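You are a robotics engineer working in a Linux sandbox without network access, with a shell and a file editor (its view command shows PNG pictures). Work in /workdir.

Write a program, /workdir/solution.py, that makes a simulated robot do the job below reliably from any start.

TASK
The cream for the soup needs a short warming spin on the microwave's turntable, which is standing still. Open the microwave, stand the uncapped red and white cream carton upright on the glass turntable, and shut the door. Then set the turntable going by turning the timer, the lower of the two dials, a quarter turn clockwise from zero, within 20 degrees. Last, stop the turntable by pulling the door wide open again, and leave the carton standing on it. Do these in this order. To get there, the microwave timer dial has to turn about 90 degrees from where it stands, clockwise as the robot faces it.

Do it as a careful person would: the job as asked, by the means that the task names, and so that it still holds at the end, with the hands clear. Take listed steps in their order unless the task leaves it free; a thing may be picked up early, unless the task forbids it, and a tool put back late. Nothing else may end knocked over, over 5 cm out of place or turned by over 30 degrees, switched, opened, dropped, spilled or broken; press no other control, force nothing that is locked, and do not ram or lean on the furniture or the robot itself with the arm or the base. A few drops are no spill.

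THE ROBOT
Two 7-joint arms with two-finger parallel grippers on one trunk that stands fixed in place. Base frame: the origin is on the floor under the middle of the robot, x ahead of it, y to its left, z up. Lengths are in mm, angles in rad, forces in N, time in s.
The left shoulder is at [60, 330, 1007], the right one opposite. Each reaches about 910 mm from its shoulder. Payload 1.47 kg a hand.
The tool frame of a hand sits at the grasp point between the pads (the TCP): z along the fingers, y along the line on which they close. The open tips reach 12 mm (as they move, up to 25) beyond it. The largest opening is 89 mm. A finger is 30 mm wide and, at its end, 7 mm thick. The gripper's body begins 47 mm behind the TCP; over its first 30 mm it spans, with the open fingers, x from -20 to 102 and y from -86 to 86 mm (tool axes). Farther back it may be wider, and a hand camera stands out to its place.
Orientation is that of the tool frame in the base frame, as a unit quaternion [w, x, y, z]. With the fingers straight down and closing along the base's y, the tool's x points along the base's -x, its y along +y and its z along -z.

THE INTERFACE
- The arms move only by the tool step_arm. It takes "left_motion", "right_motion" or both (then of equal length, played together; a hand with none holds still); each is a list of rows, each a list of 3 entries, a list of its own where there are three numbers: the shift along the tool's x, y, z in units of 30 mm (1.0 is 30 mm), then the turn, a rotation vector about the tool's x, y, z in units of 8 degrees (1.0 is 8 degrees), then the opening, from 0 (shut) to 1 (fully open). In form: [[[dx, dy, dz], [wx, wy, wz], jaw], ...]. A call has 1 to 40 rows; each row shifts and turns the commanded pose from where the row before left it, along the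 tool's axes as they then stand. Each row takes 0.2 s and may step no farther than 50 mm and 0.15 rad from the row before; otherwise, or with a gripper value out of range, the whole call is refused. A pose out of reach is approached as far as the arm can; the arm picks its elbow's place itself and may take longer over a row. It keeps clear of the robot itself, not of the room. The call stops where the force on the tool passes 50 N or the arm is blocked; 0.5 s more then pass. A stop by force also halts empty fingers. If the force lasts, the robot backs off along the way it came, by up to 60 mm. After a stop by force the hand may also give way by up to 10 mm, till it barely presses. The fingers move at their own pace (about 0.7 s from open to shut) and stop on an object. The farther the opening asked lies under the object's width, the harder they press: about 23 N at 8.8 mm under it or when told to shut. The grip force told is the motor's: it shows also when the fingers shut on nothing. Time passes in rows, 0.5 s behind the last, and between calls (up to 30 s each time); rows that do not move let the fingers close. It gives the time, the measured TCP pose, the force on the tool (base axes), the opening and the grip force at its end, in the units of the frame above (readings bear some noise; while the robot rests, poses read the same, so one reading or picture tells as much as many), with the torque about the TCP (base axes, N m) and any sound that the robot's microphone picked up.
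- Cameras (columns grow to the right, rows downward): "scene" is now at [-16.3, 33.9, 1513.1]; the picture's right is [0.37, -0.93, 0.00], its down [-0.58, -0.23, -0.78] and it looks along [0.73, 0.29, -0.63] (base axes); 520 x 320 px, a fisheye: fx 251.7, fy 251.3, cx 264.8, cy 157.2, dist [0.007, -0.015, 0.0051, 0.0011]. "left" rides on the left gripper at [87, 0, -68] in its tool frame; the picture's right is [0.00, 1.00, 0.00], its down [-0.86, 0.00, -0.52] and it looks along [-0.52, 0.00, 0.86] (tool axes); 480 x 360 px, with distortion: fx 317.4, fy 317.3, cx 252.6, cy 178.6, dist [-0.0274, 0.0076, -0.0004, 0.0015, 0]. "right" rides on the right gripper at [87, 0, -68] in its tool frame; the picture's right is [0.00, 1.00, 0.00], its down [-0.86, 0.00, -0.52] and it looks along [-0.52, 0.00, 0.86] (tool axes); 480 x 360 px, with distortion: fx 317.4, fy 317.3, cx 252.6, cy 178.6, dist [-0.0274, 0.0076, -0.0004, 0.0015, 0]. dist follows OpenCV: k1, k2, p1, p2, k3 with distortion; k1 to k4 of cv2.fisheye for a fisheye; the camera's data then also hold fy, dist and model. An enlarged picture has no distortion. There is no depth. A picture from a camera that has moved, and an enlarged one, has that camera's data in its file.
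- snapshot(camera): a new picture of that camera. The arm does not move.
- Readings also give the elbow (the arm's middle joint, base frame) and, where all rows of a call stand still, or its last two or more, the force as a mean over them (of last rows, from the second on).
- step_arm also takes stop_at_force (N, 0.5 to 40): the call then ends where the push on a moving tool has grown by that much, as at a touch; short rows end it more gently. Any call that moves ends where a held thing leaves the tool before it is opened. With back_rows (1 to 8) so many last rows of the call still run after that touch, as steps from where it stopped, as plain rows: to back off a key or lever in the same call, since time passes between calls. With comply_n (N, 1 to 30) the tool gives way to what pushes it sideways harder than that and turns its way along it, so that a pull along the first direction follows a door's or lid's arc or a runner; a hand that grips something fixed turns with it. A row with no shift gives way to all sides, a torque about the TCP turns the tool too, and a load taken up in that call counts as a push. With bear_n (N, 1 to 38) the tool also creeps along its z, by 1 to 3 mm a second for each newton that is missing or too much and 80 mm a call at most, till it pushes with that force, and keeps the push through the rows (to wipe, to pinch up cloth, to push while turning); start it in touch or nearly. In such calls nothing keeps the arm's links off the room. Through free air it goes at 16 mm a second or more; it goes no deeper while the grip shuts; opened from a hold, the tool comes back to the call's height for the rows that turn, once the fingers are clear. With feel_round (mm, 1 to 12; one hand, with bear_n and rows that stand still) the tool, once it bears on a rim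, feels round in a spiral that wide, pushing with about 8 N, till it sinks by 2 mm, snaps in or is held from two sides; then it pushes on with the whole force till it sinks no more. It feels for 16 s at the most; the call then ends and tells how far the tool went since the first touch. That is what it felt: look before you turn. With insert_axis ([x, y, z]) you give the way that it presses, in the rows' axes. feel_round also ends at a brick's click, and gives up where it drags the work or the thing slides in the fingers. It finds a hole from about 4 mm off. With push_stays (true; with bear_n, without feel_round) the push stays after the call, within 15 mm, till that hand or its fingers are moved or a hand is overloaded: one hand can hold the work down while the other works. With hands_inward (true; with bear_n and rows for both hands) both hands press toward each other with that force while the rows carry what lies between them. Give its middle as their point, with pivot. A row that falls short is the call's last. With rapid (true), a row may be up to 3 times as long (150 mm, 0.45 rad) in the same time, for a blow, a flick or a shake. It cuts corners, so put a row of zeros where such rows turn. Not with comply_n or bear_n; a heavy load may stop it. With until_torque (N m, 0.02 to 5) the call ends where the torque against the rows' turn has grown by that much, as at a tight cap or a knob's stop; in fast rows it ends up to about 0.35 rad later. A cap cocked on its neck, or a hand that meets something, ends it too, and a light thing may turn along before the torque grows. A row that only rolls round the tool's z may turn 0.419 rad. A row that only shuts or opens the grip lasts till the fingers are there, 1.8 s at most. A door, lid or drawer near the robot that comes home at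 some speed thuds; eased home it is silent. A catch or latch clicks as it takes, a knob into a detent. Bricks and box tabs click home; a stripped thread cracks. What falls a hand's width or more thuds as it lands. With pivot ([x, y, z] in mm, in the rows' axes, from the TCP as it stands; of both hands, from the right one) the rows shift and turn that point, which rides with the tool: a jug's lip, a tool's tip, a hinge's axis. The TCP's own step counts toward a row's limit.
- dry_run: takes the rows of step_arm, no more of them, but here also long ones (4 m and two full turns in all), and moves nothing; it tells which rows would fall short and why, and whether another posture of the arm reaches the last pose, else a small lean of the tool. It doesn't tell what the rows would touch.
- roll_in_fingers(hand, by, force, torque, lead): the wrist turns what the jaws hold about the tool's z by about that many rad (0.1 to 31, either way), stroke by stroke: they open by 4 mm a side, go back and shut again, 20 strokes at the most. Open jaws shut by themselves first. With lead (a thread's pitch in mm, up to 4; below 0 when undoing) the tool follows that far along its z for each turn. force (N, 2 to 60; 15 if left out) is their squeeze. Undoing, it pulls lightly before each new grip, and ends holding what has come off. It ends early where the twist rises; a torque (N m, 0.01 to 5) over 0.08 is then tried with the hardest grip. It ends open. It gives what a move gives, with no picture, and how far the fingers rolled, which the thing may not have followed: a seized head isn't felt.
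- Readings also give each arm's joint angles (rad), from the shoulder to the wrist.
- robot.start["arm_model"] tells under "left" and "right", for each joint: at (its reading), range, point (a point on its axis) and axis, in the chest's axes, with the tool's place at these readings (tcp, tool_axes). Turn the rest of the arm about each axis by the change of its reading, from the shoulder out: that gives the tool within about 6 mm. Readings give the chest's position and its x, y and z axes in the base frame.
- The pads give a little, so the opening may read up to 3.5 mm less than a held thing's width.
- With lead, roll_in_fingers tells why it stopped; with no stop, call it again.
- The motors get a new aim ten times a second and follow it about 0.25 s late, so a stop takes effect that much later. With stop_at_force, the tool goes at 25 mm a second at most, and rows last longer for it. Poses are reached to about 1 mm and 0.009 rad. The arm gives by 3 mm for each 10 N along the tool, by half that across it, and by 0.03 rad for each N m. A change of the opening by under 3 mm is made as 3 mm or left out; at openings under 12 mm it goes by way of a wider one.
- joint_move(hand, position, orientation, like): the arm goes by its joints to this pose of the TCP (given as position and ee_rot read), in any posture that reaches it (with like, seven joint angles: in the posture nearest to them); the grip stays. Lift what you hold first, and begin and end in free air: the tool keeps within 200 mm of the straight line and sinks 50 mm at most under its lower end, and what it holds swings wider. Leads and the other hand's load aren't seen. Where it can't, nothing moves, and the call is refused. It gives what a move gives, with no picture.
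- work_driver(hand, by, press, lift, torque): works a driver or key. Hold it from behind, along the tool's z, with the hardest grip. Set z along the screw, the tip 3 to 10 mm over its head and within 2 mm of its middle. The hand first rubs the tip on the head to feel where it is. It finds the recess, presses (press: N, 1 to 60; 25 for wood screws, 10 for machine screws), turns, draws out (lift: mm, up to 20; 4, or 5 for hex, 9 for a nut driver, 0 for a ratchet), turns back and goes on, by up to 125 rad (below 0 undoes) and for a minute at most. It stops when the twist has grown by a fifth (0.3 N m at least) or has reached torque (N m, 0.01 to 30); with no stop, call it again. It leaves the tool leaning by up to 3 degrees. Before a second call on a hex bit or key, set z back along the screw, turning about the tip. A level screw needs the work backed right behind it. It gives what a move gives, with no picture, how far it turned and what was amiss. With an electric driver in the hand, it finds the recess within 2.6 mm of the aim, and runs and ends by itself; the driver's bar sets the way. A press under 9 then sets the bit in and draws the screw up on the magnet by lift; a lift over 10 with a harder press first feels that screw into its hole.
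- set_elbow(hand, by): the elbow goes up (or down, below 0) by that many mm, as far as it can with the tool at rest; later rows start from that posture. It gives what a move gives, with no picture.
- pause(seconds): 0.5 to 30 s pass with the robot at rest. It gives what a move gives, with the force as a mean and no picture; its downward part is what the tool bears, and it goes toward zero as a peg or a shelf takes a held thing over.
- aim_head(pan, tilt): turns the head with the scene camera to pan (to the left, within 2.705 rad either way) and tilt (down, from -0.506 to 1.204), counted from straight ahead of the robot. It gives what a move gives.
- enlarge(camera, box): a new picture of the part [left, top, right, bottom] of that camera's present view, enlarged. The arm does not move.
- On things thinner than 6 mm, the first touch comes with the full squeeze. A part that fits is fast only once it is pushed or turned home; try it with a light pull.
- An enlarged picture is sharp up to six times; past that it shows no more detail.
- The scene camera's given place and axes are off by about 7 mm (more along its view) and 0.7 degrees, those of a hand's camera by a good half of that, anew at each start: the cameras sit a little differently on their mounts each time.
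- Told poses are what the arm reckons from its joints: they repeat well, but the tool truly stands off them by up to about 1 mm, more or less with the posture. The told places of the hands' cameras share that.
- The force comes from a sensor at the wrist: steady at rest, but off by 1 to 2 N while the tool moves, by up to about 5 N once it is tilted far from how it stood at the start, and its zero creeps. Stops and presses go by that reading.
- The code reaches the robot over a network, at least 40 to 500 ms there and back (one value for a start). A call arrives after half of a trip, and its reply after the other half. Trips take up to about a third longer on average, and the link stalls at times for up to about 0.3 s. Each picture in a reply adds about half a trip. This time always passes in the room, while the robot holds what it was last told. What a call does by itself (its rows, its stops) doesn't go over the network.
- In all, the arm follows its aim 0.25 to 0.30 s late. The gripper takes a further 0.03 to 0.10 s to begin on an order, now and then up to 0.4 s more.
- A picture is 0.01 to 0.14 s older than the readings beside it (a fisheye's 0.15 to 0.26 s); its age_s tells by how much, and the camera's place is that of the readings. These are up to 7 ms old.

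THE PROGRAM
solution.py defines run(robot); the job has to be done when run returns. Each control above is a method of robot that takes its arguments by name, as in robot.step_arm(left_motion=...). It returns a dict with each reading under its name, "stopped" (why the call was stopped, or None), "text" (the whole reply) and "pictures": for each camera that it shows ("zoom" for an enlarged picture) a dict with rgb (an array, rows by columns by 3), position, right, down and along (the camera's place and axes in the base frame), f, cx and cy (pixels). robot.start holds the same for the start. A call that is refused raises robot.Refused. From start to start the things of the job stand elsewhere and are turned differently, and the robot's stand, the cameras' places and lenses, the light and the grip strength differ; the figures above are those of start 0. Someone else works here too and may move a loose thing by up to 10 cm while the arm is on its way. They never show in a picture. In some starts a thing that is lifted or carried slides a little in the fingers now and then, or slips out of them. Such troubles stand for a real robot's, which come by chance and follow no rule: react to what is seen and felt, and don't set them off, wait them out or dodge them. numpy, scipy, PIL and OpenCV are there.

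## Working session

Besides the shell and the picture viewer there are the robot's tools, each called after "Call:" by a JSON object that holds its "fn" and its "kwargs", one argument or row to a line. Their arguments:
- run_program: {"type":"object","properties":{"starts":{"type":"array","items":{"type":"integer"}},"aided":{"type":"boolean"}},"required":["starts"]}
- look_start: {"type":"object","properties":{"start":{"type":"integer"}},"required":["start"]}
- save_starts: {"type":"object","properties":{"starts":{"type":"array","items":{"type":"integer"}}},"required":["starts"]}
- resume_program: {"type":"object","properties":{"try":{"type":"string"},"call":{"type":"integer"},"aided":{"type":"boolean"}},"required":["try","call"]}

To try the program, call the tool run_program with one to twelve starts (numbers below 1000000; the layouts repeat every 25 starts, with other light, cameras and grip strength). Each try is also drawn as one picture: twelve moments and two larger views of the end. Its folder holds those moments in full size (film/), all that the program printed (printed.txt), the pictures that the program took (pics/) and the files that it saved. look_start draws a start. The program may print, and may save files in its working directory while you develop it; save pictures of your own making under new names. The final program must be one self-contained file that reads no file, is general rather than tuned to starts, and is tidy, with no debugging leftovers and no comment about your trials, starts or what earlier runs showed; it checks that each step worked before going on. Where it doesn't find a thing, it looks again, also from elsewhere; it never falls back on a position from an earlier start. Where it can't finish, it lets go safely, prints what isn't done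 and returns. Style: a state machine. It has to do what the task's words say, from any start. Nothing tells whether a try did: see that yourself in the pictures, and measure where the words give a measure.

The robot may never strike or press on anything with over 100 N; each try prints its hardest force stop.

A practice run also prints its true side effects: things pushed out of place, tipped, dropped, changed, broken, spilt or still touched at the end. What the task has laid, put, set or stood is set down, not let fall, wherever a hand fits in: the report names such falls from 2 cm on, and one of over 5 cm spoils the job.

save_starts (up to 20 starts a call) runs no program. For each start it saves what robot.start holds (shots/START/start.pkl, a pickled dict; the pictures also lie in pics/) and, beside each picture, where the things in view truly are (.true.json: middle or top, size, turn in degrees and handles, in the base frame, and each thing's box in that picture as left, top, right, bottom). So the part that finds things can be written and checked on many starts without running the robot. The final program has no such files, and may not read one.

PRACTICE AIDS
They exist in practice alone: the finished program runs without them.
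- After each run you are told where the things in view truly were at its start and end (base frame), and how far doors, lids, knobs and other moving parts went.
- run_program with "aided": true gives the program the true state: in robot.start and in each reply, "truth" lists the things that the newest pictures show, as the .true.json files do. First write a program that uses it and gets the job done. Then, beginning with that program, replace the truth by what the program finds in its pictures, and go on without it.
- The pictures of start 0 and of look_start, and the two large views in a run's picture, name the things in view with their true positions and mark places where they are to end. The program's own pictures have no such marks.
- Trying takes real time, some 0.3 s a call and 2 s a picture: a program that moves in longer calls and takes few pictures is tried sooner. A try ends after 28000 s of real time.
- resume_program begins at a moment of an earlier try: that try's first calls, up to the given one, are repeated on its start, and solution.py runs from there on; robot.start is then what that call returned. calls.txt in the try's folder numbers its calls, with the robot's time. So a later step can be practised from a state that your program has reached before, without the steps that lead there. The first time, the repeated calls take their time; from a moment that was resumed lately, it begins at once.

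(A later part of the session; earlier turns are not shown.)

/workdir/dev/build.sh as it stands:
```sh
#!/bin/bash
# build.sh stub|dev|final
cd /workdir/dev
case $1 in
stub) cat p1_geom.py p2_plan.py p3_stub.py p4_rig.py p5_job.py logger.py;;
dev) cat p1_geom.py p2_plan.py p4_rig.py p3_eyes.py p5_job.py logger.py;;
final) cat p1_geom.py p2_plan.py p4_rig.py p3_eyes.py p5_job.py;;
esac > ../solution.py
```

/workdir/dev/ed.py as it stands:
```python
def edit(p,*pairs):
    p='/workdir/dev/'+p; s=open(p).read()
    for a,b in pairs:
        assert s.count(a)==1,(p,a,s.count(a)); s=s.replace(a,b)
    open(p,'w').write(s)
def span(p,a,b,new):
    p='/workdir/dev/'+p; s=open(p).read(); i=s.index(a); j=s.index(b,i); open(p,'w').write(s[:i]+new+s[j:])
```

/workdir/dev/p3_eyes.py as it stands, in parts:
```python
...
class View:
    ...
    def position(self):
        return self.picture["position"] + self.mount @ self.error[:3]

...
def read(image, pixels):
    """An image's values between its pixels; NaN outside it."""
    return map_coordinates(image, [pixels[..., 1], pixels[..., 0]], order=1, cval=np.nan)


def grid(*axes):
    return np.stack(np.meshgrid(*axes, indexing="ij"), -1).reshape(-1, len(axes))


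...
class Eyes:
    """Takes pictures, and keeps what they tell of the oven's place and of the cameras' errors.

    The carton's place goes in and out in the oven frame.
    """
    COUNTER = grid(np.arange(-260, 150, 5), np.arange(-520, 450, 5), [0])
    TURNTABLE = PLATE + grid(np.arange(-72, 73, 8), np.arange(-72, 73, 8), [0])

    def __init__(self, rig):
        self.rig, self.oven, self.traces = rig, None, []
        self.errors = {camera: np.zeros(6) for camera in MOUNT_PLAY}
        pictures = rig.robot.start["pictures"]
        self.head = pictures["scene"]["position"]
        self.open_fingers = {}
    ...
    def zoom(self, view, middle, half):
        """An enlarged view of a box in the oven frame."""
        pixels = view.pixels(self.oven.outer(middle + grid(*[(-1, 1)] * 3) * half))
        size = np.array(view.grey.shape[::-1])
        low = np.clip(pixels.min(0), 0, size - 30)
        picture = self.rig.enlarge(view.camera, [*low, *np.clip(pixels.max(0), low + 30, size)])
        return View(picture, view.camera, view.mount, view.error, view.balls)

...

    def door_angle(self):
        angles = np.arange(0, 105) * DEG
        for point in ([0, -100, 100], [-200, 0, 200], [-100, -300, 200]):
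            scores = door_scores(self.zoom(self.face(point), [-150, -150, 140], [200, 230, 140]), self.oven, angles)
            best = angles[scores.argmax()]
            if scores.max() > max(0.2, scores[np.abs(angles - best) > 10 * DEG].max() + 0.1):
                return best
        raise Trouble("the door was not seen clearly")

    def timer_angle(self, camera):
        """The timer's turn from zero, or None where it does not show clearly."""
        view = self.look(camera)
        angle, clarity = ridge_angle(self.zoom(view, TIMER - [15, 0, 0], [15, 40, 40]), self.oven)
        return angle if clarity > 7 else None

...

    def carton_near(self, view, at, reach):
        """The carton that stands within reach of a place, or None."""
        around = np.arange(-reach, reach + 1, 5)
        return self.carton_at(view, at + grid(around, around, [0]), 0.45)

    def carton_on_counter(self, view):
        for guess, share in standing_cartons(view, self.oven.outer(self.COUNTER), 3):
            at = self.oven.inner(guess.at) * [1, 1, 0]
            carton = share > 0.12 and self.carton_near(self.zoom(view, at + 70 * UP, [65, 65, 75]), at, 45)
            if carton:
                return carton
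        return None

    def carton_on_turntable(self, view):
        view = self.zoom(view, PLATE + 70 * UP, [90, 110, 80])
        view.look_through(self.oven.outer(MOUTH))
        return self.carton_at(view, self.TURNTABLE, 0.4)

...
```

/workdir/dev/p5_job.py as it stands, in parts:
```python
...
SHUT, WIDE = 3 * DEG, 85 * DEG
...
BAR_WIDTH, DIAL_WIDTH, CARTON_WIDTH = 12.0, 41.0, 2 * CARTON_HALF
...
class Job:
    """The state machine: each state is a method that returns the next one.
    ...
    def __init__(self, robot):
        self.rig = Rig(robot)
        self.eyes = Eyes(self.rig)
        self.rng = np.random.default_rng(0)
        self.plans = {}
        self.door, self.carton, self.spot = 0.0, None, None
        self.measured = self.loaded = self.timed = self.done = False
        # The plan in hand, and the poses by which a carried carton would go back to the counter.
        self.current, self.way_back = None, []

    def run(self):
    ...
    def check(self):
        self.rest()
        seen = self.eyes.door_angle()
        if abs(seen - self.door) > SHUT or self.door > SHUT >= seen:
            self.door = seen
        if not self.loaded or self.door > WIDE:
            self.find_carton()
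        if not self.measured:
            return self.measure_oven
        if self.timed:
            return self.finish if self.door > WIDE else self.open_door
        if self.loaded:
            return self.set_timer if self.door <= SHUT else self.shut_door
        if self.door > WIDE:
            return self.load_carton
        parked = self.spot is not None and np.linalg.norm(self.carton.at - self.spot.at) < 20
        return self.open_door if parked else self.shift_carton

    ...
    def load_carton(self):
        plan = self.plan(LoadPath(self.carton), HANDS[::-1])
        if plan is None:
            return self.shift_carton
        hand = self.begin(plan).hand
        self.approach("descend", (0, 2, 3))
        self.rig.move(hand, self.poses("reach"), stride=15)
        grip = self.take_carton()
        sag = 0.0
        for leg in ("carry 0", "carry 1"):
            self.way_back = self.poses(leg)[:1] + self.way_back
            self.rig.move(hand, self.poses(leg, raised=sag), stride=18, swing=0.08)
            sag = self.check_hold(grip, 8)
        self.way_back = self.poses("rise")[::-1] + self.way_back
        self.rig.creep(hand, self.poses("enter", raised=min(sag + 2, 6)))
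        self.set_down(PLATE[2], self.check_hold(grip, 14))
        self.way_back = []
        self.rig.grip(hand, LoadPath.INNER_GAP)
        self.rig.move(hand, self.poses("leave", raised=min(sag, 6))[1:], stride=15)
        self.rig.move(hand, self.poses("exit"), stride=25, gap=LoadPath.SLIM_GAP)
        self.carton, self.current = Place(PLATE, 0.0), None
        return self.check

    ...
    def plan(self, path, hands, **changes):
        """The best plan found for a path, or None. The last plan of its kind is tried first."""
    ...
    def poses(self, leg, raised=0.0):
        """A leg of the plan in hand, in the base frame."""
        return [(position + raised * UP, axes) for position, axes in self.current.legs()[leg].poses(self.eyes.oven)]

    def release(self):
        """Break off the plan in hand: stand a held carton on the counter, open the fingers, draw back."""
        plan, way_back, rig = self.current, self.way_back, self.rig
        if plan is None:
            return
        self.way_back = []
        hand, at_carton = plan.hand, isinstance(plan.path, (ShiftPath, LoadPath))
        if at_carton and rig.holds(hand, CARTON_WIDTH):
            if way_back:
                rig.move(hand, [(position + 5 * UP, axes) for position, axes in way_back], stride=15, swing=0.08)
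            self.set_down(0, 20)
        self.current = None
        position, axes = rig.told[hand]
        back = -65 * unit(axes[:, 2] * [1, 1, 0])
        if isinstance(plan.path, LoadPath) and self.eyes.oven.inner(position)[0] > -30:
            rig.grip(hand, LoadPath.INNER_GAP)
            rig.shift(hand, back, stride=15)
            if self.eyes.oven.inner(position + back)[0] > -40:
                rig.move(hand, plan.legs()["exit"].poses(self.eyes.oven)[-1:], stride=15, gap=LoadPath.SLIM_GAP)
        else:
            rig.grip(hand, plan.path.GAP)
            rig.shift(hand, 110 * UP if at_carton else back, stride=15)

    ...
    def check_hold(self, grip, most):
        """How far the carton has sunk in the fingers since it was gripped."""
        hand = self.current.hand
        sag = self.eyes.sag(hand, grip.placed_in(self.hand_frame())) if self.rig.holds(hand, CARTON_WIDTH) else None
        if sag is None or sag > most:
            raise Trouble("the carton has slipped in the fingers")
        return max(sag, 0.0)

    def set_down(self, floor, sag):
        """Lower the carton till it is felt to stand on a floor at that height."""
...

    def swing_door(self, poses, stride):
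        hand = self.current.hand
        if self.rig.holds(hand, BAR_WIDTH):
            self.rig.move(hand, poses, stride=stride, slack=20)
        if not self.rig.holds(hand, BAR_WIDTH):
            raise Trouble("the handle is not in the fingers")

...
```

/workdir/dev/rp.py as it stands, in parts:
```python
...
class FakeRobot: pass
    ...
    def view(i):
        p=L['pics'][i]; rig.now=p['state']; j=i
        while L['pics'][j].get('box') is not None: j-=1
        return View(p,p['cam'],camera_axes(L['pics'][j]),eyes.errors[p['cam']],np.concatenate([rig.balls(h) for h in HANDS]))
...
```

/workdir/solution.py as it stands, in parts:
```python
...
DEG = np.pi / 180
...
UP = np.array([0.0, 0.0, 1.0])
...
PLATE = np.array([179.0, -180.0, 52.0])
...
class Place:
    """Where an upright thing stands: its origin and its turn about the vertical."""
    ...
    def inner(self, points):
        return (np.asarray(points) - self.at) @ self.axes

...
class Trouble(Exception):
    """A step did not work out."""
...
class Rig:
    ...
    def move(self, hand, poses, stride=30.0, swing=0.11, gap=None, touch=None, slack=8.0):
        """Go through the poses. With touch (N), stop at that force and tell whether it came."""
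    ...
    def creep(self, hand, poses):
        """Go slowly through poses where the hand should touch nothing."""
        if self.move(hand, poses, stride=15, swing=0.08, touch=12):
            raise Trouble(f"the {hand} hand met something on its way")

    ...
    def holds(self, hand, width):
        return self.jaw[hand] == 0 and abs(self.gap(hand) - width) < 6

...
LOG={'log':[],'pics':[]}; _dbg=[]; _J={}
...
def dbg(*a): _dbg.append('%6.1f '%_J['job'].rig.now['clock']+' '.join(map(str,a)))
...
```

```bash
cd /workdir; python - <<'E'
exec(open('/workdir/dev/ed.py').read())
edit('p5_job.py',
('''        # The plan in hand, and the poses by which a carried carton would go back to the counter.
        self.current, self.way_back = None, []
''','''        self.current = None     # the plan in hand
'''),
('''        for leg in ("carry 0", "carry 1"):
            self.way_back = self.poses(leg)[:1] + self.way_back
''','''        for leg in ("carry 0", "carry 1", "rise"):
'''),
('''        self.way_back = self.poses("rise")[::-1] + self.way_back
        self.rig.creep(hand, self.poses("enter", raised=min(sag + 2, 6)))
        self.set_down(PLATE[2], self.check_hold(grip, 14))
        self.way_back = []
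''','''        enter = self.poses("enter", raised=min(sag + 2, 6))
        self.rig.move(hand, enter[:4], stride=15, swing=0.08)
        self.rig.creep(hand, enter[4:])
        self.set_down(PLATE[2], self.check_hold(grip, 14))
'''),
('''        plan, way_back, rig = self.current, self.way_back, self.rig
        if plan is None:
            return
        self.way_back = []
        hand, at_carton = plan.hand, isinstance(plan.path, (ShiftPath, LoadPath))
        if at_carton and rig.holds(hand, CARTON_WIDTH):
            if way_back:
                rig.move(hand, [(position + 5 * UP, axes) for position, axes in way_back], stride=15, swing=0.08)
            self.set_down(0, 20)
''','''        plan, rig = self.current, self.rig
        if plan is None:
            return
        hand, at_carton = plan.hand, isinstance(plan.path, (ShiftPath, LoadPath))
        if at_carton and rig.holds(hand, CARTON_WIDTH):
            with suppress(Trouble):
                if isinstance(plan.path, LoadPath):
                    self.carry_back()
            with suppress(Trouble):
                self.set_down(0, 20)
'''),
('''    def swing_door(self''','''    def carry_back(self):
        """Carry the carton from its way into the oven back to where it was taken, just over the counter."""
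        hand, way = self.current.hand, self.poses("carry 0") + self.poses("carry 1")
        if self.eyes.oven.inner(self.rig.told[hand][0])[0] > -15:
            self.rig.move(hand, self.poses("enter", raised=6)[:1], stride=15, swing=0.08)
        self.set_down(0, 20)
        here = self.rig.told[hand][0]
        reached = np.argmin([np.linalg.norm(position - here) for position, _ in way])
        way = [(np.r_[position[:2], here[2] + 14], axes) for position, axes in way[reached::-1]]
        self.rig.move(hand, way, stride=15, swing=0.08)

    def swing_door(self'''),
('''        seen = self.eyes.door_angle()''','''        seen = self.eyes.door_angle(self.door)'''))
edit('p3_eyes.py',
('''    def door_angle(self):
        angles = np.arange(0, 105) * DEG
''','''    def door_angle(self, expected):
        angles = np.arange(0, 105) * DEG
'''),
('''            best = angles[scores.argmax()]
''','''            scores += 0.08 * np.exp(-((angles - expected) / (10 * DEG)) ** 2)
            best = angles[scores.argmax()]
'''),
('if clarity > 7 else','if clarity > 6 else'),
('''    def carton_near(self, view, at, reach):''','''    def carton_near(self, view, at, reach, least=0.4):'''),
('''grid(around, around, [0]), 0.45)''','''grid(around, around, [0]), least)'''),
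('''            carton = share > 0.12 and self.carton_near(self.zoom(view, at + 70 * UP, [65, 65, 75]), at, 45)
            if carton:
''','''            carton = share > 0.12 and self.carton_near(self.zoom(view, at + 70 * UP, [65, 65, 75]), at, 45, 0.5)
            if carton and carton.at[0] < self.COUNTER[:, 0].max():
'''),
('np.arange(-260, 150, 5)','np.arange(-260, 131, 5)'),
('self.TURNTABLE, 0.4)','self.TURNTABLE, 0.35)'))
E
cat > dev/faults.py <<'E'

_n=Counter()
def _nth(k): _n[k]+=1; return _n[k]
_coc=Eyes.carton_on_counter
def coc(self,view):
    c=_coc(self,view); j=_J['job']
    if c and LOG['state']=='check':
        if j.spot is None and j.measured is False: dbg('FAULT offset'); c=Place(c.at+[-30,-70,0],c.yaw+.3)
        elif j.door>WIDE and _nth('off2')==1: dbg('FAULT offset2'); c=Place(c.at+[20,55,0],c.yaw)
    return c
Eyes.carton_on_counter=coc
_sd=Job.swing_door
def sd(self,poses,stride):
    k=(LOG['state'],self.timed,len(poses)>2)
    if k==('open_door',False,True) and _nth(k)==1: _sd(self,poses[:4],stride); raise Trouble('FAULT open')
    if k==('shut_door',False,True) and _nth(k)==1: _sd(self,poses[:9],stride); raise Trouble('FAULT shut')
    if k==('open_door',True,True) and _nth(k)==1: raise Trouble('FAULT ajar')
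    _sd(self,poses,stride)
Job.swing_door=sd
_ch=Job.check_hold
def ch(self,grip,most):
    s=_ch(self,grip,most)
    if LOG['state']=='load_carton' and _nth('hold') in (3,7): raise Trouble('FAULT hold %d'%_n['hold'])
    return s
Job.check_hold=ch
_cot=Eyes.carton_on_turntable
def cot(self,view):
    c=_cot(self,view)
    if c and view.camera=='scene' and not _J['job'].timed: dbg('FAULT blind'); return None
    return c
Eyes.carton_on_turntable=cot
_ta=Eyes.timer_angle
def ta(self,camera):
    a=_ta(self,camera)
    if _nth('timer') in (2,3): dbg('FAULT timer'); return None
    return a
Eyes.timer_angle=ta
E
dev/build.sh dev; cat dev/faults.py >> solution.py; python -c "import ast;ast.parse(open('solution.py').read())"
```

```text
(no output)
```

Call:
{"fn": "run_program", "kwargs": {
  "starts": [11,12,14,0],
  "aided": true
}}

```text
start 11: the program ran to its end; ended at 783 s after 439 calls; force stops 0; side effects: none; picture: runs/015_start11/film.png
truly, at the start (base frame, mm): microwave door middle [461.0, -481.0, 1051.0], turned to 0.0 degrees (shut 0.0, open 100.0); light cream carton middle [614.0, -110.0, 976.0], turned -1.0 degrees; microwave timer dial middle [279.0, -624.0, 1007.0], turned to 0.0 degrees (shut 0.0, open 300.0); microwave power dial middle [279.0, -624.0, 1104.0], turned to 180.0 degrees (shut 0.0, open 180.0); microwave turntable middle [572.0, -604.0, 958.0], turned to 0.0 degrees (shut 0.0, open 90.0)
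truly, at the end (base frame, mm): microwave door middle [446.0, -232.0, 1051.0], turned to 92.6 degrees (shut 0.0, open 100.0); light cream carton middle [575.0, -616.0, 1028.0], turned 44.0 degrees; microwave plate top [572.0, -604.0, 962.0], turned 17.0 degrees; microwave timer dial middle [279.0, -624.0, 1007.0], turned to 84.4 degrees (shut 0.0, open 300.0); microwave power dial middle [279.0, -624.0, 1104.0], turned to 180.0 degrees (shut 0.0, open 180.0)
truly, parts that move: microwave door turns from 0 (shut) to 100 (open) degrees: 0 at the start, 0 to 93 on the way, 92.6 at the end; microwave timer dial turns from 0 (shut) to 300 (open) degrees: 0 at the start, 0 to 98.5 on the way, 84.4 at the end; microwave power dial turns from 0 (shut) to 180 (open) degrees: 180 at the start, 180 to 180 on the way, 180 at the end; microwave turntable turns from 0 (shut) to 90 (open) degrees: 0 at the start, 0 to 4111.6 on the way, 4111.6 at the end
Trouble in shift_carton: the carton stands 81 mm and 17 degrees from where it was
Trouble in open_door: FAULT open
Trouble in load_carton: the carton stands 58 mm and 1 degrees from where it was
Trouble in load_carton: FAULT hold 3
Trouble in load_carton: FAULT hold 7
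Trouble in shut_door: FAULT shut
Trouble in set_timer: the timer was not seen clearly
Trouble in open_door: FAULT ajar
Done: the carton has had its spin, and stands on the turntable behind the open door.

start 12: the program ran to its end; ended at 231 s after 139 calls; force stops 0; side effects: none; picture: runs/015_start12/film.png
truly, at the start (base frame, mm): microwave door middle [496.0, -446.0, 1051.0], turned to 0.0 degrees (shut 0.0, open 100.0); light cream carton middle [612.0, -166.0, 976.0], turned -20.0 degrees; microwave timer dial middle [314.0, -588.0, 1007.0], turned to 0.0 degrees (shut 0.0, open 300.0); microwave power dial middle [314.0, -588.0, 1104.0], turned to 180.0 degrees (shut 0.0, open 180.0)
truly, at the end (base frame, mm): microwave door middle [481.0, -197.0, 1051.0], turned to 92.3 degrees (shut 0.0, open 100.0); light cream carton middle [226.0, -451.0, 976.0], turned -100.0 degrees; microwave plate top [607.0, -569.0, 962.0], turned -135.0 degrees; microwave timer dial middle [314.0, -588.0, 1007.0], turned to 0.0 degrees (shut 0.0, open 300.0); microwave power dial middle [314.0, -588.0, 1104.0], turned to 180.0 degrees (shut 0.0, open 180.0)
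truly, parts that move: microwave door turns from 0 (shut) to 100 (open) degrees: 0 at the start, 0 to 92.3 on the way, 92.3 at the end; microwave timer dial turns from 0 (shut) to 300 (open) degrees: 0 at the start, 0 to 0 on the way, 0 at the end; microwave power dial turns from 0 (shut) to 180 (open) degrees: 180 at the start, 180 to 180 on the way, 180 at the end; microwave turntable turns from 0 (shut) to 90 (open) degrees: 0 at the start, 0 to 0 on the way, 0 at the end
Trouble in shift_carton: the carton stands 78 mm and 16 degrees from where it was
Trouble in open_door: FAULT open
Trouble in shift_carton: the carton stands 58 mm and 1 degrees from where it was
Trouble in check: the left arm found no free way
Trouble in check: the left arm found no free way
Trouble in check: the left arm found no free way
Trouble in check: the left arm found no free way
Trouble in check: the left arm found no free way
Trouble in check: the left arm found no free way
Trouble in check: the left arm found no free way
Trouble in check: the left arm found no free way
Trouble in rest: the left arm found no free way
Not done: stand the carton on the turntable; shut the door and set the timer; pull the door wide open again.

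start 14: the program ran to its end; ended at 731 s after 385 calls; force stops 0; side effects: none; picture: runs/015_start14/film.png
truly, at the start (base frame, mm): microwave door middle [616.0, -114.0, 1051.0], turned to 0.0 degrees (shut 0.0, open 100.0); light cream carton middle [554.0, 194.0, 976.0], turned -148.0 degrees; microwave timer dial middle [589.0, -343.0, 1007.0], turned to 0.0 degrees (shut 0.0, open 300.0); microwave power dial middle [589.0, -343.0, 1104.0], turned to 180.0 degrees (shut 0.0, open 180.0)
truly, at the end (base frame, mm): microwave door middle [430.0, 51.0, 1051.0], turned to 92.4 degrees (shut 0.0, open 100.0); light cream carton middle [782.0, -122.0, 1028.0], turned 57.0 degrees; microwave plate top [782.0, -122.0, 962.0], turned 74.0 degrees; microwave timer dial middle [589.0, -343.0, 1007.0], turned to 88.1 degrees (shut 0.0, open 300.0); microwave power dial middle [589.0, -343.0, 1104.0], turned to 180.0 degrees (shut 0.0, open 180.0)
truly, parts that move: microwave door turns from 0 (shut) to 100 (open) degrees: 0 at the start, 0 to 92.4 on the way, 92.4 at the end; microwave timer dial turns from 0 (shut) to 300 (open) degrees: 0 at the start, 0 to 98.2 on the way, 88.1 at the end; microwave power dial turns from 0 (shut) to 180 (open) degrees: 180 at the start, 180 to 180 on the way, 180 at the end; microwave turntable turns from 0 (shut) to 90 (open) degrees: 0 at the start, 0 to 2324.2 on the way, 2324.2 at the end
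Trouble in shift_carton: the carton stands 76 mm and 18 degrees from where it was
Trouble in open_door: FAULT open
Trouble in load_carton: the carton stands 58 mm and 0 degrees from where it was
Trouble in load_carton: FAULT hold 3
Trouble in load_carton: FAULT hold 7
Trouble in shut_door: FAULT shut
Trouble in set_timer: the timer was not seen clearly
Trouble in open_door: FAULT ajar
Done: the carton has had its spin, and stands on the turntable behind the open door.

start 0: the program ran to its end; ended at 608 s after 379 calls; force stops 0; side effects: none; picture: runs/015_start0/film.png
truly, at the start (base frame, mm): microwave door middle [666.0, 86.0, 1051.0], turned to 0.0 degrees (shut 0.0, open 100.0); light cream carton middle [534.0, 443.0, 976.0], turned -101.0 degrees; microwave plate top [831.0, 78.0, 962.0], turned -90.0 degrees; microwave timer dial middle [638.0, -143.0, 1007.0], turned to 0.0 degrees (shut 0.0, open 300.0)
truly, at the end (base frame, mm): microwave door middle [480.0, 249.0, 1051.0], turned to 91.7 degrees (shut 0.0, open 100.0); light cream carton middle [832.0, 79.0, 1028.0], turned -168.0 degrees; microwave plate top [831.0, 78.0, 962.0], turned -160.0 degrees; microwave timer dial middle [638.0, -143.0, 1007.0], turned to 89.4 degrees (shut 0.0, open 300.0)
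truly, parts that move: microwave door turns from 0 (shut) to 100 (open) degrees: 0 at the start, 0 to 92.1 on the way, 91.7 at the end; microwave timer dial turns from 0 (shut) to 300 (open) degrees: 0 at the start, 0 to 99.1 on the way, 89.4 at the end; microwave power dial turns from 0 (shut) to 180 (open) degrees: 180 at the start, 180 to 180 on the way, 180 at the end; microwave turntable turns from 0 (shut) to 90 (open) degrees: 0 at the start, 0 to 2089.9 on the way, 2089.9 at the end
Trouble in shift_carton: the carton stands 77 mm and 18 degrees from where it was
Trouble in open_door: FAULT open
Trouble in load_carton: the carton stands 59 mm and 1 degrees from where it was
Trouble in load_carton: FAULT hold 3
Trouble in load_carton: FAULT hold 7
Trouble in shut_door: FAULT shut
Trouble in set_timer: the timer was not seen clearly
Trouble in open_door: FAULT ajar
Done: the carton has had its spin, and stands on the turntable behind the open door.
```

```bash
cd /workdir; ls; ls dev; ls runs | tail -30; cat dev/build.sh; wc -l dev/p*.py
```

```text
dev
m.png
m1.png
m2.png
pics
runs
shots
solution.py
start0
t.py
tt.py
build.sh
cam.py
ds.py
e1.py
e2.py
e3.py
e4.py
e5.py
e6.py
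ed.py
elb.py
errs.pkl
faults.py
fc.py
fc2.py
jm.pkl
jm.py
jm2.py
jm3.py
jm4.py
jm5.py
jm6.py
jm7.py
lib0.py
logger.py
lp.py
mont.py
off.py
overlay.py
p1_geom.py
p2_plan.py
p3_eyes.py
p3_stub.py
p4_rig.py
p5_job.py
p5_old.py
rp.py
rt.py
sg.py
sl.py
st.py
v1.py
v2.py
v3.py
vh.py
011_start0
012_start0
013_start13
013_start14
013_start15
013_start16
013_start17
013_start18
013_start21
013_start22
013_start23
013_start24
013_start3
013_start9
014_start111
014_start112
014_start114
014_start118
014_start119
014_start120
014_start125
014_start126
014_start127
014_start128
014_start129
014_start130
015_start0
015_start11
015_start12
015_start14
#!/bin/bash
# build.sh stub|dev|final
cd /workdir/dev
case $1 in
stub) cat p1_geom.py p2_plan.py p3_stub.py p4_rig.py p5_job.py logger.py;;
dev) cat p1_geom.py p2_plan.py p4_rig.py p3_eyes.py p5_job.py logger.py;;
final) cat p1_geom.py p2_plan.py p4_rig.py p3_eyes.py p5_job.py;;
esac > ../solution.py
  281 dev/p1_geom.py
  348 dev/p2_plan.py
  460 dev/p3_eyes.py
   48 dev/p3_stub.py
  141 dev/p4_rig.py
  386 dev/p5_job.py
  245 dev/p5_old.py
 1909 total
```

```bash
cd /workdir; cat dev/p5_job.py
```

```text
# ---------------------------------------------------------------- the job

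# A posture of either arm that is clear of the worktop and out of the head's view.
REST = np.array([1.03, -0.83, -0.47, 1.37, -0.56, 2.46, -2.19])
# Places beside the door's sweep where the carton can wait for the door to be opened.
SPOTS = np.array([[-175.0, -365, 0], [-135, -385, 0], [-185, -410, 0], [-110, -420, 0]])
SHUT, WIDE = 3 * DEG, 85 * DEG
# The timer runs back slowly, so it is set a little past the quarter turn.
TIMER_SETTING = 98 * DEG
BAR_WIDTH, DIAL_WIDTH, CARTON_WIDTH = 12.0, 41.0, 2 * CARTON_HALF
# Margins of a plan that end the search for it, and that still allow it.
GOOD, USABLE = 0.85, 0.3


class Job:
    """The state machine: each state is a method that returns the next one.

    Every step ends in check, which looks at what has been reached and picks the step to follow.
    A step that meets trouble ends in let_go.
    """

    def __init__(self, robot):
        self.rig = Rig(robot)
        self.eyes = Eyes(self.rig)
        self.rng = np.random.default_rng(0)
        self.plans = {}
        self.door, self.carton, self.spot = 0.0, None, None
        self.measured = self.loaded = self.timed = self.done = False
        self.current = None     # the plan in hand

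    def run(self):
        state, failures = self.find_oven, Counter()
        for _ in range(70):
            try:
                state = state()
            except Trouble as trouble:
                print(f"Trouble in {state.__name__}: {trouble}")
                failures[state.__name__] += 1
                state = self.let_go if max(failures.values()) < 8 else None
            if state is None:
                break
        if not self.done:
            self.give_up()

    # ------------------------------------------------------------ states

    def find_oven(self):
        for hand in HANDS:
            self.rig.shift(hand, max(0, WORKTOP + 360 - self.rig.pose(hand)[0][2]) * UP)
        self.rest()
        self.eyes.find_oven()
        for hand in HANDS:
            self.eyes.look(hand)
        return self.check

    def check(self):
        self.rest()
        seen = self.eyes.door_angle(self.door)
        if abs(seen - self.door) > SHUT or self.door > SHUT >= seen:
            self.door = seen
        if not self.loaded or self.door > WIDE:
            self.find_carton()
        if not self.measured:
            return self.measure_oven
        if self.timed:
            return self.finish if self.door > WIDE else self.open_door
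        if self.loaded:
            return self.set_timer if self.door <= SHUT else self.shut_door
        if self.door > WIDE:
            return self.load_carton
        parked = self.spot is not None and np.linalg.norm(self.carton.at - self.spot.at) < 20
        return self.open_door if parked else self.shift_carton

    def measure_oven(self):
        plan = self.begin(self.plan(ViewPath([0, -225, 140]), HANDS[::-1]))
        first = self.eyes.measure_oven(plan.hand)
        self.rig.move(plan.hand, self.poses("pass"), stride=45)
        self.measured = self.eyes.measure_oven(plan.hand) or first
        if not self.measured:
            raise Trouble("the hand's camera did not see the oven's front")
        self.current = None
        return self.shift_carton

    def shift_carton(self):
        """Move the carton to a spot from which it can be loaded once the door is open."""
        plan = None
        for at in SPOTS:
            loading = self.plan(LoadPath(Place(at, None)), ["right"], door=OPENING, carton=None)
            if loading:
                self.spot = Place(at, loading.choice[0])
                plan = self.plan(ShiftPath(self.carton, self.spot), HANDS)
            if plan:
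                break
        hand = self.begin(plan).hand
        self.approach("reach", (0, 1, 2))
        self.rig.move(hand, self.poses("reach")[-1:], stride=20)
        grip = self.take_carton()
        sag = 0.0
        for leg in range(4):
            self.rig.move(hand, self.poses(f"carry {leg}", raised=sag), stride=16, swing=0.08)
            sag = self.check_hold(grip, 12)
        self.set_down(0, sag)
        self.rig.grip(hand, FULL_GAP)
        self.rig.move(hand, self.poses("leave", raised=sag)[1:])
        self.carton, self.current = self.spot, None
        return self.check

    def open_door(self):
        hand = self.begin(self.plan(DoorPath(self.door, OPENING), HANDS)).hand
        if self.door == 0:
            self.eyes.measure_oven(hand)
        if not self.loaded:
            self.expect_carton(self.eyes.carton_on_counter(self.eyes.look("scene")) or self.carton)
        self.rig.creep(hand, self.poses("reach"))
        self.rig.grip(hand, 0)
        swing = self.poses("swing")
        self.swing_door(swing[:2], 10)
        self.swing_door(swing[2:], 22)
        self.door = OPENING
        self.rig.grip(hand, DoorPath.GAP)
        self.rig.move(hand, self.poses("leave"))
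        self.current = None
        return self.check

    def load_carton(self):
        plan = self.plan(LoadPath(self.carton), HANDS[::-1])
        if plan is None:
            return self.shift_carton
        hand = self.begin(plan).hand
        self.approach("descend", (0, 2, 3))
        self.rig.move(hand, self.poses("reach"), stride=15)
        grip = self.take_carton()
        sag = 0.0
        for leg in ("carry 0", "carry 1", "rise"):
            self.rig.move(hand, self.poses(leg, raised=sag), stride=18, swing=0.08)
            sag = self.check_hold(grip, 8)
        enter = self.poses("enter", raised=min(sag + 2, 6))
        self.rig.move(hand, enter[:4], stride=15, swing=0.08)
        self.rig.creep(hand, enter[4:])
        self.set_down(PLATE[2], self.check_hold(grip, 14))
        self.rig.grip(hand, LoadPath.INNER_GAP)
        self.rig.move(hand, self.poses("leave", raised=min(sag, 6))[1:], stride=15)
        self.rig.move(hand, self.poses("exit"), stride=25, gap=LoadPath.SLIM_GAP)
        self.carton, self.current = Place(PLATE, 0.0), None
        return self.check

    def shut_door(self):
        hand = self.begin(self.plan(DoorPath(self.door, 0.0), HANDS)).hand
        self.rig.creep(hand, self.poses("reach"))
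        self.rig.grip(hand, 0)
        *swing, (position, axes) = self.poses("swing")
        self.swing_door(swing, 22)
        home = position + 12 * heading(self.eyes.oven.yaw), axes
        if not self.rig.move(hand, [home], stride=4, touch=12, slack=20):
            raise Trouble("the door did not come home")
        self.door = 0.0
        self.rig.grip(hand, DoorPath.GAP)
        self.rig.move(hand, self.poses("leave")[1:])
        self.current = None
        return self.check

    def set_timer(self):
        plan = self.begin(self.plan(DialPath(TIMER_SETTING), HANDS[::-1]))
        plan.path = DialPath(TIMER_SETTING - self.read_timer(plan.hand))
        self.rig.creep(plan.hand, self.poses("reach"))
        self.rig.grip(plan.hand, 0)
        if not self.rig.holds(plan.hand, DIAL_WIDTH):
            raise Trouble("the fingers missed the timer")
        self.rig.move(plan.hand, self.poses("turn"))
        self.rig.grip(plan.hand, DialPath.GAP)
        self.rig.move(plan.hand, self.poses("leave"))
        self.current = None
        self.timed = abs(self.read_timer(plan.hand) - TIMER_SETTING) < 10 * DEG
        if not self.timed:
            raise Trouble("the timer did not turn as far as the hand")
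        return self.check

    def finish(self):
        self.done = self.loaded
        if self.done:
            print("Done: the carton has had its spin, and stands on the turntable behind the open door.")
        return None

    def let_go(self):
        """Put down what the working hand holds, open it and draw it back; then look again."""
        self.release()
        return self.check if self.eyes.oven else self.find_oven

    def give_up(self):
        for step in (self.release, self.rest):
            try:
                step()
            except Trouble as trouble:
                print(f"Trouble in {step.__name__}: {trouble}")
        steps = {"stand the carton on the turntable": self.loaded, "shut the door and set the timer": self.timed,
                 "pull the door wide open again": self.timed and self.door > WIDE}
        print("Not done: " + "; ".join(step for step, done in steps.items() if not done) + ".")

    # ------------------------------------------------------------ getting about

    def room(self, hand, resting=True):
        other = HANDS[hand == "left"]
        balls = self.rig.arms[other].balls(REST, FULL_GAP)[0] if resting else self.rig.balls(other)
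        return Room(self.eyes.oven, self.door, self.carton, balls)

    def plan(self, path, hands, **changes):
        """The best plan found for a path, or None. The last plan of its kind is tried first."""
        last, best = self.plans.pop(type(path), None), None
        attempts = [(last.hand, 1, last)] if last else []
        for hand, effort, around in attempts + [(hand, effort, None) for effort in (1, 2) for hand in hands]:
            plan = search(self.rig.arms[hand], replace(self.room(hand), **changes), path, self.rig.joints(hand),
                          self.rng, effort, around)
            if plan and (best is None or plan.score > best.score):
                best = plan
            if best and best.margin > (np.clip(around.margin - 0.1, 0.6, GOOD) if around else GOOD):
                break
        if best is None or best.margin < USABLE:
            return None
        self.plans[type(path)] = best
        return best

    def travel(self, hand, goal):
        """Take an arm to a posture. Where it chooses a similar one for the same pose, that has to do."""
        rig = self.rig
        for caution in (1, 1, 1.3, 1.6, 0.6, 1, 1.3, 0.6):
            free = partial(freedom, rig.arms[hand], self.room(hand, resting=False), rig.gap(hand), caution)
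            way = route(rig.arms[hand], free, rig.joints(hand), goal, self.rng)
            with suppress(Astray):
                for piece in zip(way, way[1:]):
                    rig.glide(hand, *piece, free)
                if way:
                    rig.take_posture(hand, goal)
            if rig.stands_at(hand, goal):
                return
        raise Trouble(f"the {hand} arm found no free way")

    def rest(self, hands=HANDS):
        for hand in hands:
            if not self.rig.stands_at(hand, REST):
                self.travel(hand, REST)

    def begin(self, plan):
        """Bring a hand to the start of its plan, and make that plan the one in hand."""
        if plan is None:
            raise Trouble("no clear path was found")
        hand, legs = plan.hand, plan.legs()
        del self.plans[type(plan.path)]
        self.rest([HANDS[hand == "left"]])
        self.travel(hand, plan.first)
        (margin,), _ = follow(plan.arm, self.room(hand, resting=False), legs, self.rig.joints(hand)[None], 0)
        if margin < min(0.7 * plan.margin, 0.6):
            raise Trouble("the posture that the arm has taken leaves too little room")
        if not self.rig.reaches(hand, [pose for leg in legs.values() for pose in leg.poses(self.eyes.oven)]):
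            raise Trouble("the arm would fall short of its path")
        self.rig.grip(hand, plan.path.GAP)
        self.plans[type(plan.path)] = self.current = plan
        return plan

    def poses(self, leg, raised=0.0):
        """A leg of the plan in hand, in the base frame."""
        return [(position + raised * UP, axes) for position, axes in self.current.legs()[leg].poses(self.eyes.oven)]

    def release(self):
        """Break off the plan in hand: stand a held carton on the counter, open the fingers, draw back."""
        plan, rig = self.current, self.rig
        if plan is None:
            return
        hand, at_carton = plan.hand, isinstance(plan.path, (ShiftPath, LoadPath))
        if at_carton and rig.holds(hand, CARTON_WIDTH):
            with suppress(Trouble):
                if isinstance(plan.path, LoadPath):
                    self.carry_back()
            with suppress(Trouble):
                self.set_down(0, 20)
        self.current = None
        position, axes = rig.told[hand]
        back = -65 * unit(axes[:, 2] * [1, 1, 0])
        if isinstance(plan.path, LoadPath) and self.eyes.oven.inner(position)[0] > -30:
            rig.grip(hand, LoadPath.INNER_GAP)
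            rig.shift(hand, back, stride=15)
            if self.eyes.oven.inner(position + back)[0] > -40:
                rig.move(hand, plan.legs()["exit"].poses(self.eyes.oven)[-1:], stride=15, gap=LoadPath.SLIM_GAP)
        else:
            rig.grip(hand, plan.path.GAP)
            rig.shift(hand, 110 * UP if at_carton else back, stride=15)

    # ------------------------------------------------------------ the carton, the door and the timer

    def find_carton(self):
        """Look for the carton with the head, from several sides, and then with a hand."""
        self.carton = None
        for view in self.carton_views():
            on_turntable = self.door > WIDE and self.eyes.carton_on_turntable(view)
            self.carton = on_turntable or self.eyes.carton_on_counter(view)
            if self.carton:
                self.loaded = bool(on_turntable)
                return
        self.loaded = False
        raise Trouble("no upright carton was found")

    def carton_views(self):
        for point in ([0, -100, 100], [-100, 250, 60], [-100, -400, 60]):
            yield self.eyes.face(point)
        for point in [PLATE + 70 * UP] * (self.door > WIDE) + [[-100, -350, 120], [-80, 200, 120]]:
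            plan = self.plan(ViewPath(point), HANDS)
            if plan:
                self.begin(plan)
                self.current = None
                yield self.eyes.look(plan.hand)

    def expect_carton(self, seen):
        """Follow small corrections of the carton's place; a larger one needs a new plan."""
        if seen is None:
            raise Trouble("the carton is no longer where it was")
        moved, turned = np.linalg.norm(seen.at - self.carton.at), wrap(seen.yaw - self.carton.yaw, np.pi / 2)
        self.carton = seen
        if moved > 15 or abs(turned) > 12 * DEG:
            raise Trouble(f"the carton stands {moved:.0f} mm and {abs(turned) / DEG:.0f} degrees from where it was")

    def approach(self, leg, steps):
        """Go through these steps of a leg, and look at the carton at each."""
        plan = self.current
        for step in steps:
            self.rig.move(plan.hand, [self.poses(leg)[step]])
            self.expect_carton(self.eyes.carton_near(self.eyes.look(plan.hand), self.carton.at, 120))
            plan.path.carton = self.carton

    def take_carton(self):
        """Grip the carton. Returns its Place as seen from the hand's upright frame."""
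        hand = self.current.hand
        self.rig.grip(hand, 0)
        if not self.rig.holds(hand, CARTON_WIDTH):
            raise Trouble("the fingers missed the carton")
        return self.carton.placed_in(self.eyes.oven).seen_from(self.hand_frame())

    def hand_frame(self):
        position, axes = self.rig.pose(self.current.hand)
        return Place(position, np.arctan2(axes[1, 1], axes[0, 1]))

    def check_hold(self, grip, most):
        """How far the carton has sunk in the fingers since it was gripped."""
        hand = self.current.hand
        sag = self.eyes.sag(hand, grip.placed_in(self.hand_frame())) if self.rig.holds(hand, CARTON_WIDTH) else None
        if sag is None or sag > most:
            raise Trouble("the carton has slipped in the fingers")
        return max(sag, 0.0)

    def set_down(self, floor, sag):
        """Lower the carton till it is felt to stand on a floor at that height."""
        hand = self.current.hand
        standing = self.eyes.oven.at[2] + floor + self.current.path.HEIGHT
        for _ in range(3):
            touched = self.rig.shift(hand, (standing - 8 - self.rig.told[hand][0][2]) * UP, stride=2.5, touch=4)
            if not touched or self.rig.pose(hand)[0][2] < standing + sag + 5:
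                return

    def carry_back(self):
        """Carry the carton from its way into the oven back to where it was taken, just over the counter."""
        hand, way = self.current.hand, self.poses("carry 0") + self.poses("carry 1")
        if self.eyes.oven.inner(self.rig.told[hand][0])[0] > -15:
            self.rig.move(hand, self.poses("enter", raised=6)[:1], stride=15, swing=0.08)
        self.set_down(0, 20)
        here = self.rig.told[hand][0]
        reached = np.argmin([np.linalg.norm(position - here) for position, _ in way])
        way = [(np.r_[position[:2], here[2] + 14], axes) for position, axes in way[reached::-1]]
        self.rig.move(hand, way, stride=15, swing=0.08)

    def swing_door(self, poses, stride):
        hand = self.current.hand
        if self.rig.holds(hand, BAR_WIDTH):
            self.rig.move(hand, poses, stride=stride, slack=20)
        if not self.rig.holds(hand, BAR_WIDTH):
            raise Trouble("the handle is not in the fingers")

    def read_timer(self, hand):
        for camera in (hand, "scene"):
            angle = self.eyes.timer_angle(camera)
            if angle is not None:
                return angle
        raise Trouble("the timer was not seen clearly")


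def run(robot):
    Job(robot).run()
```

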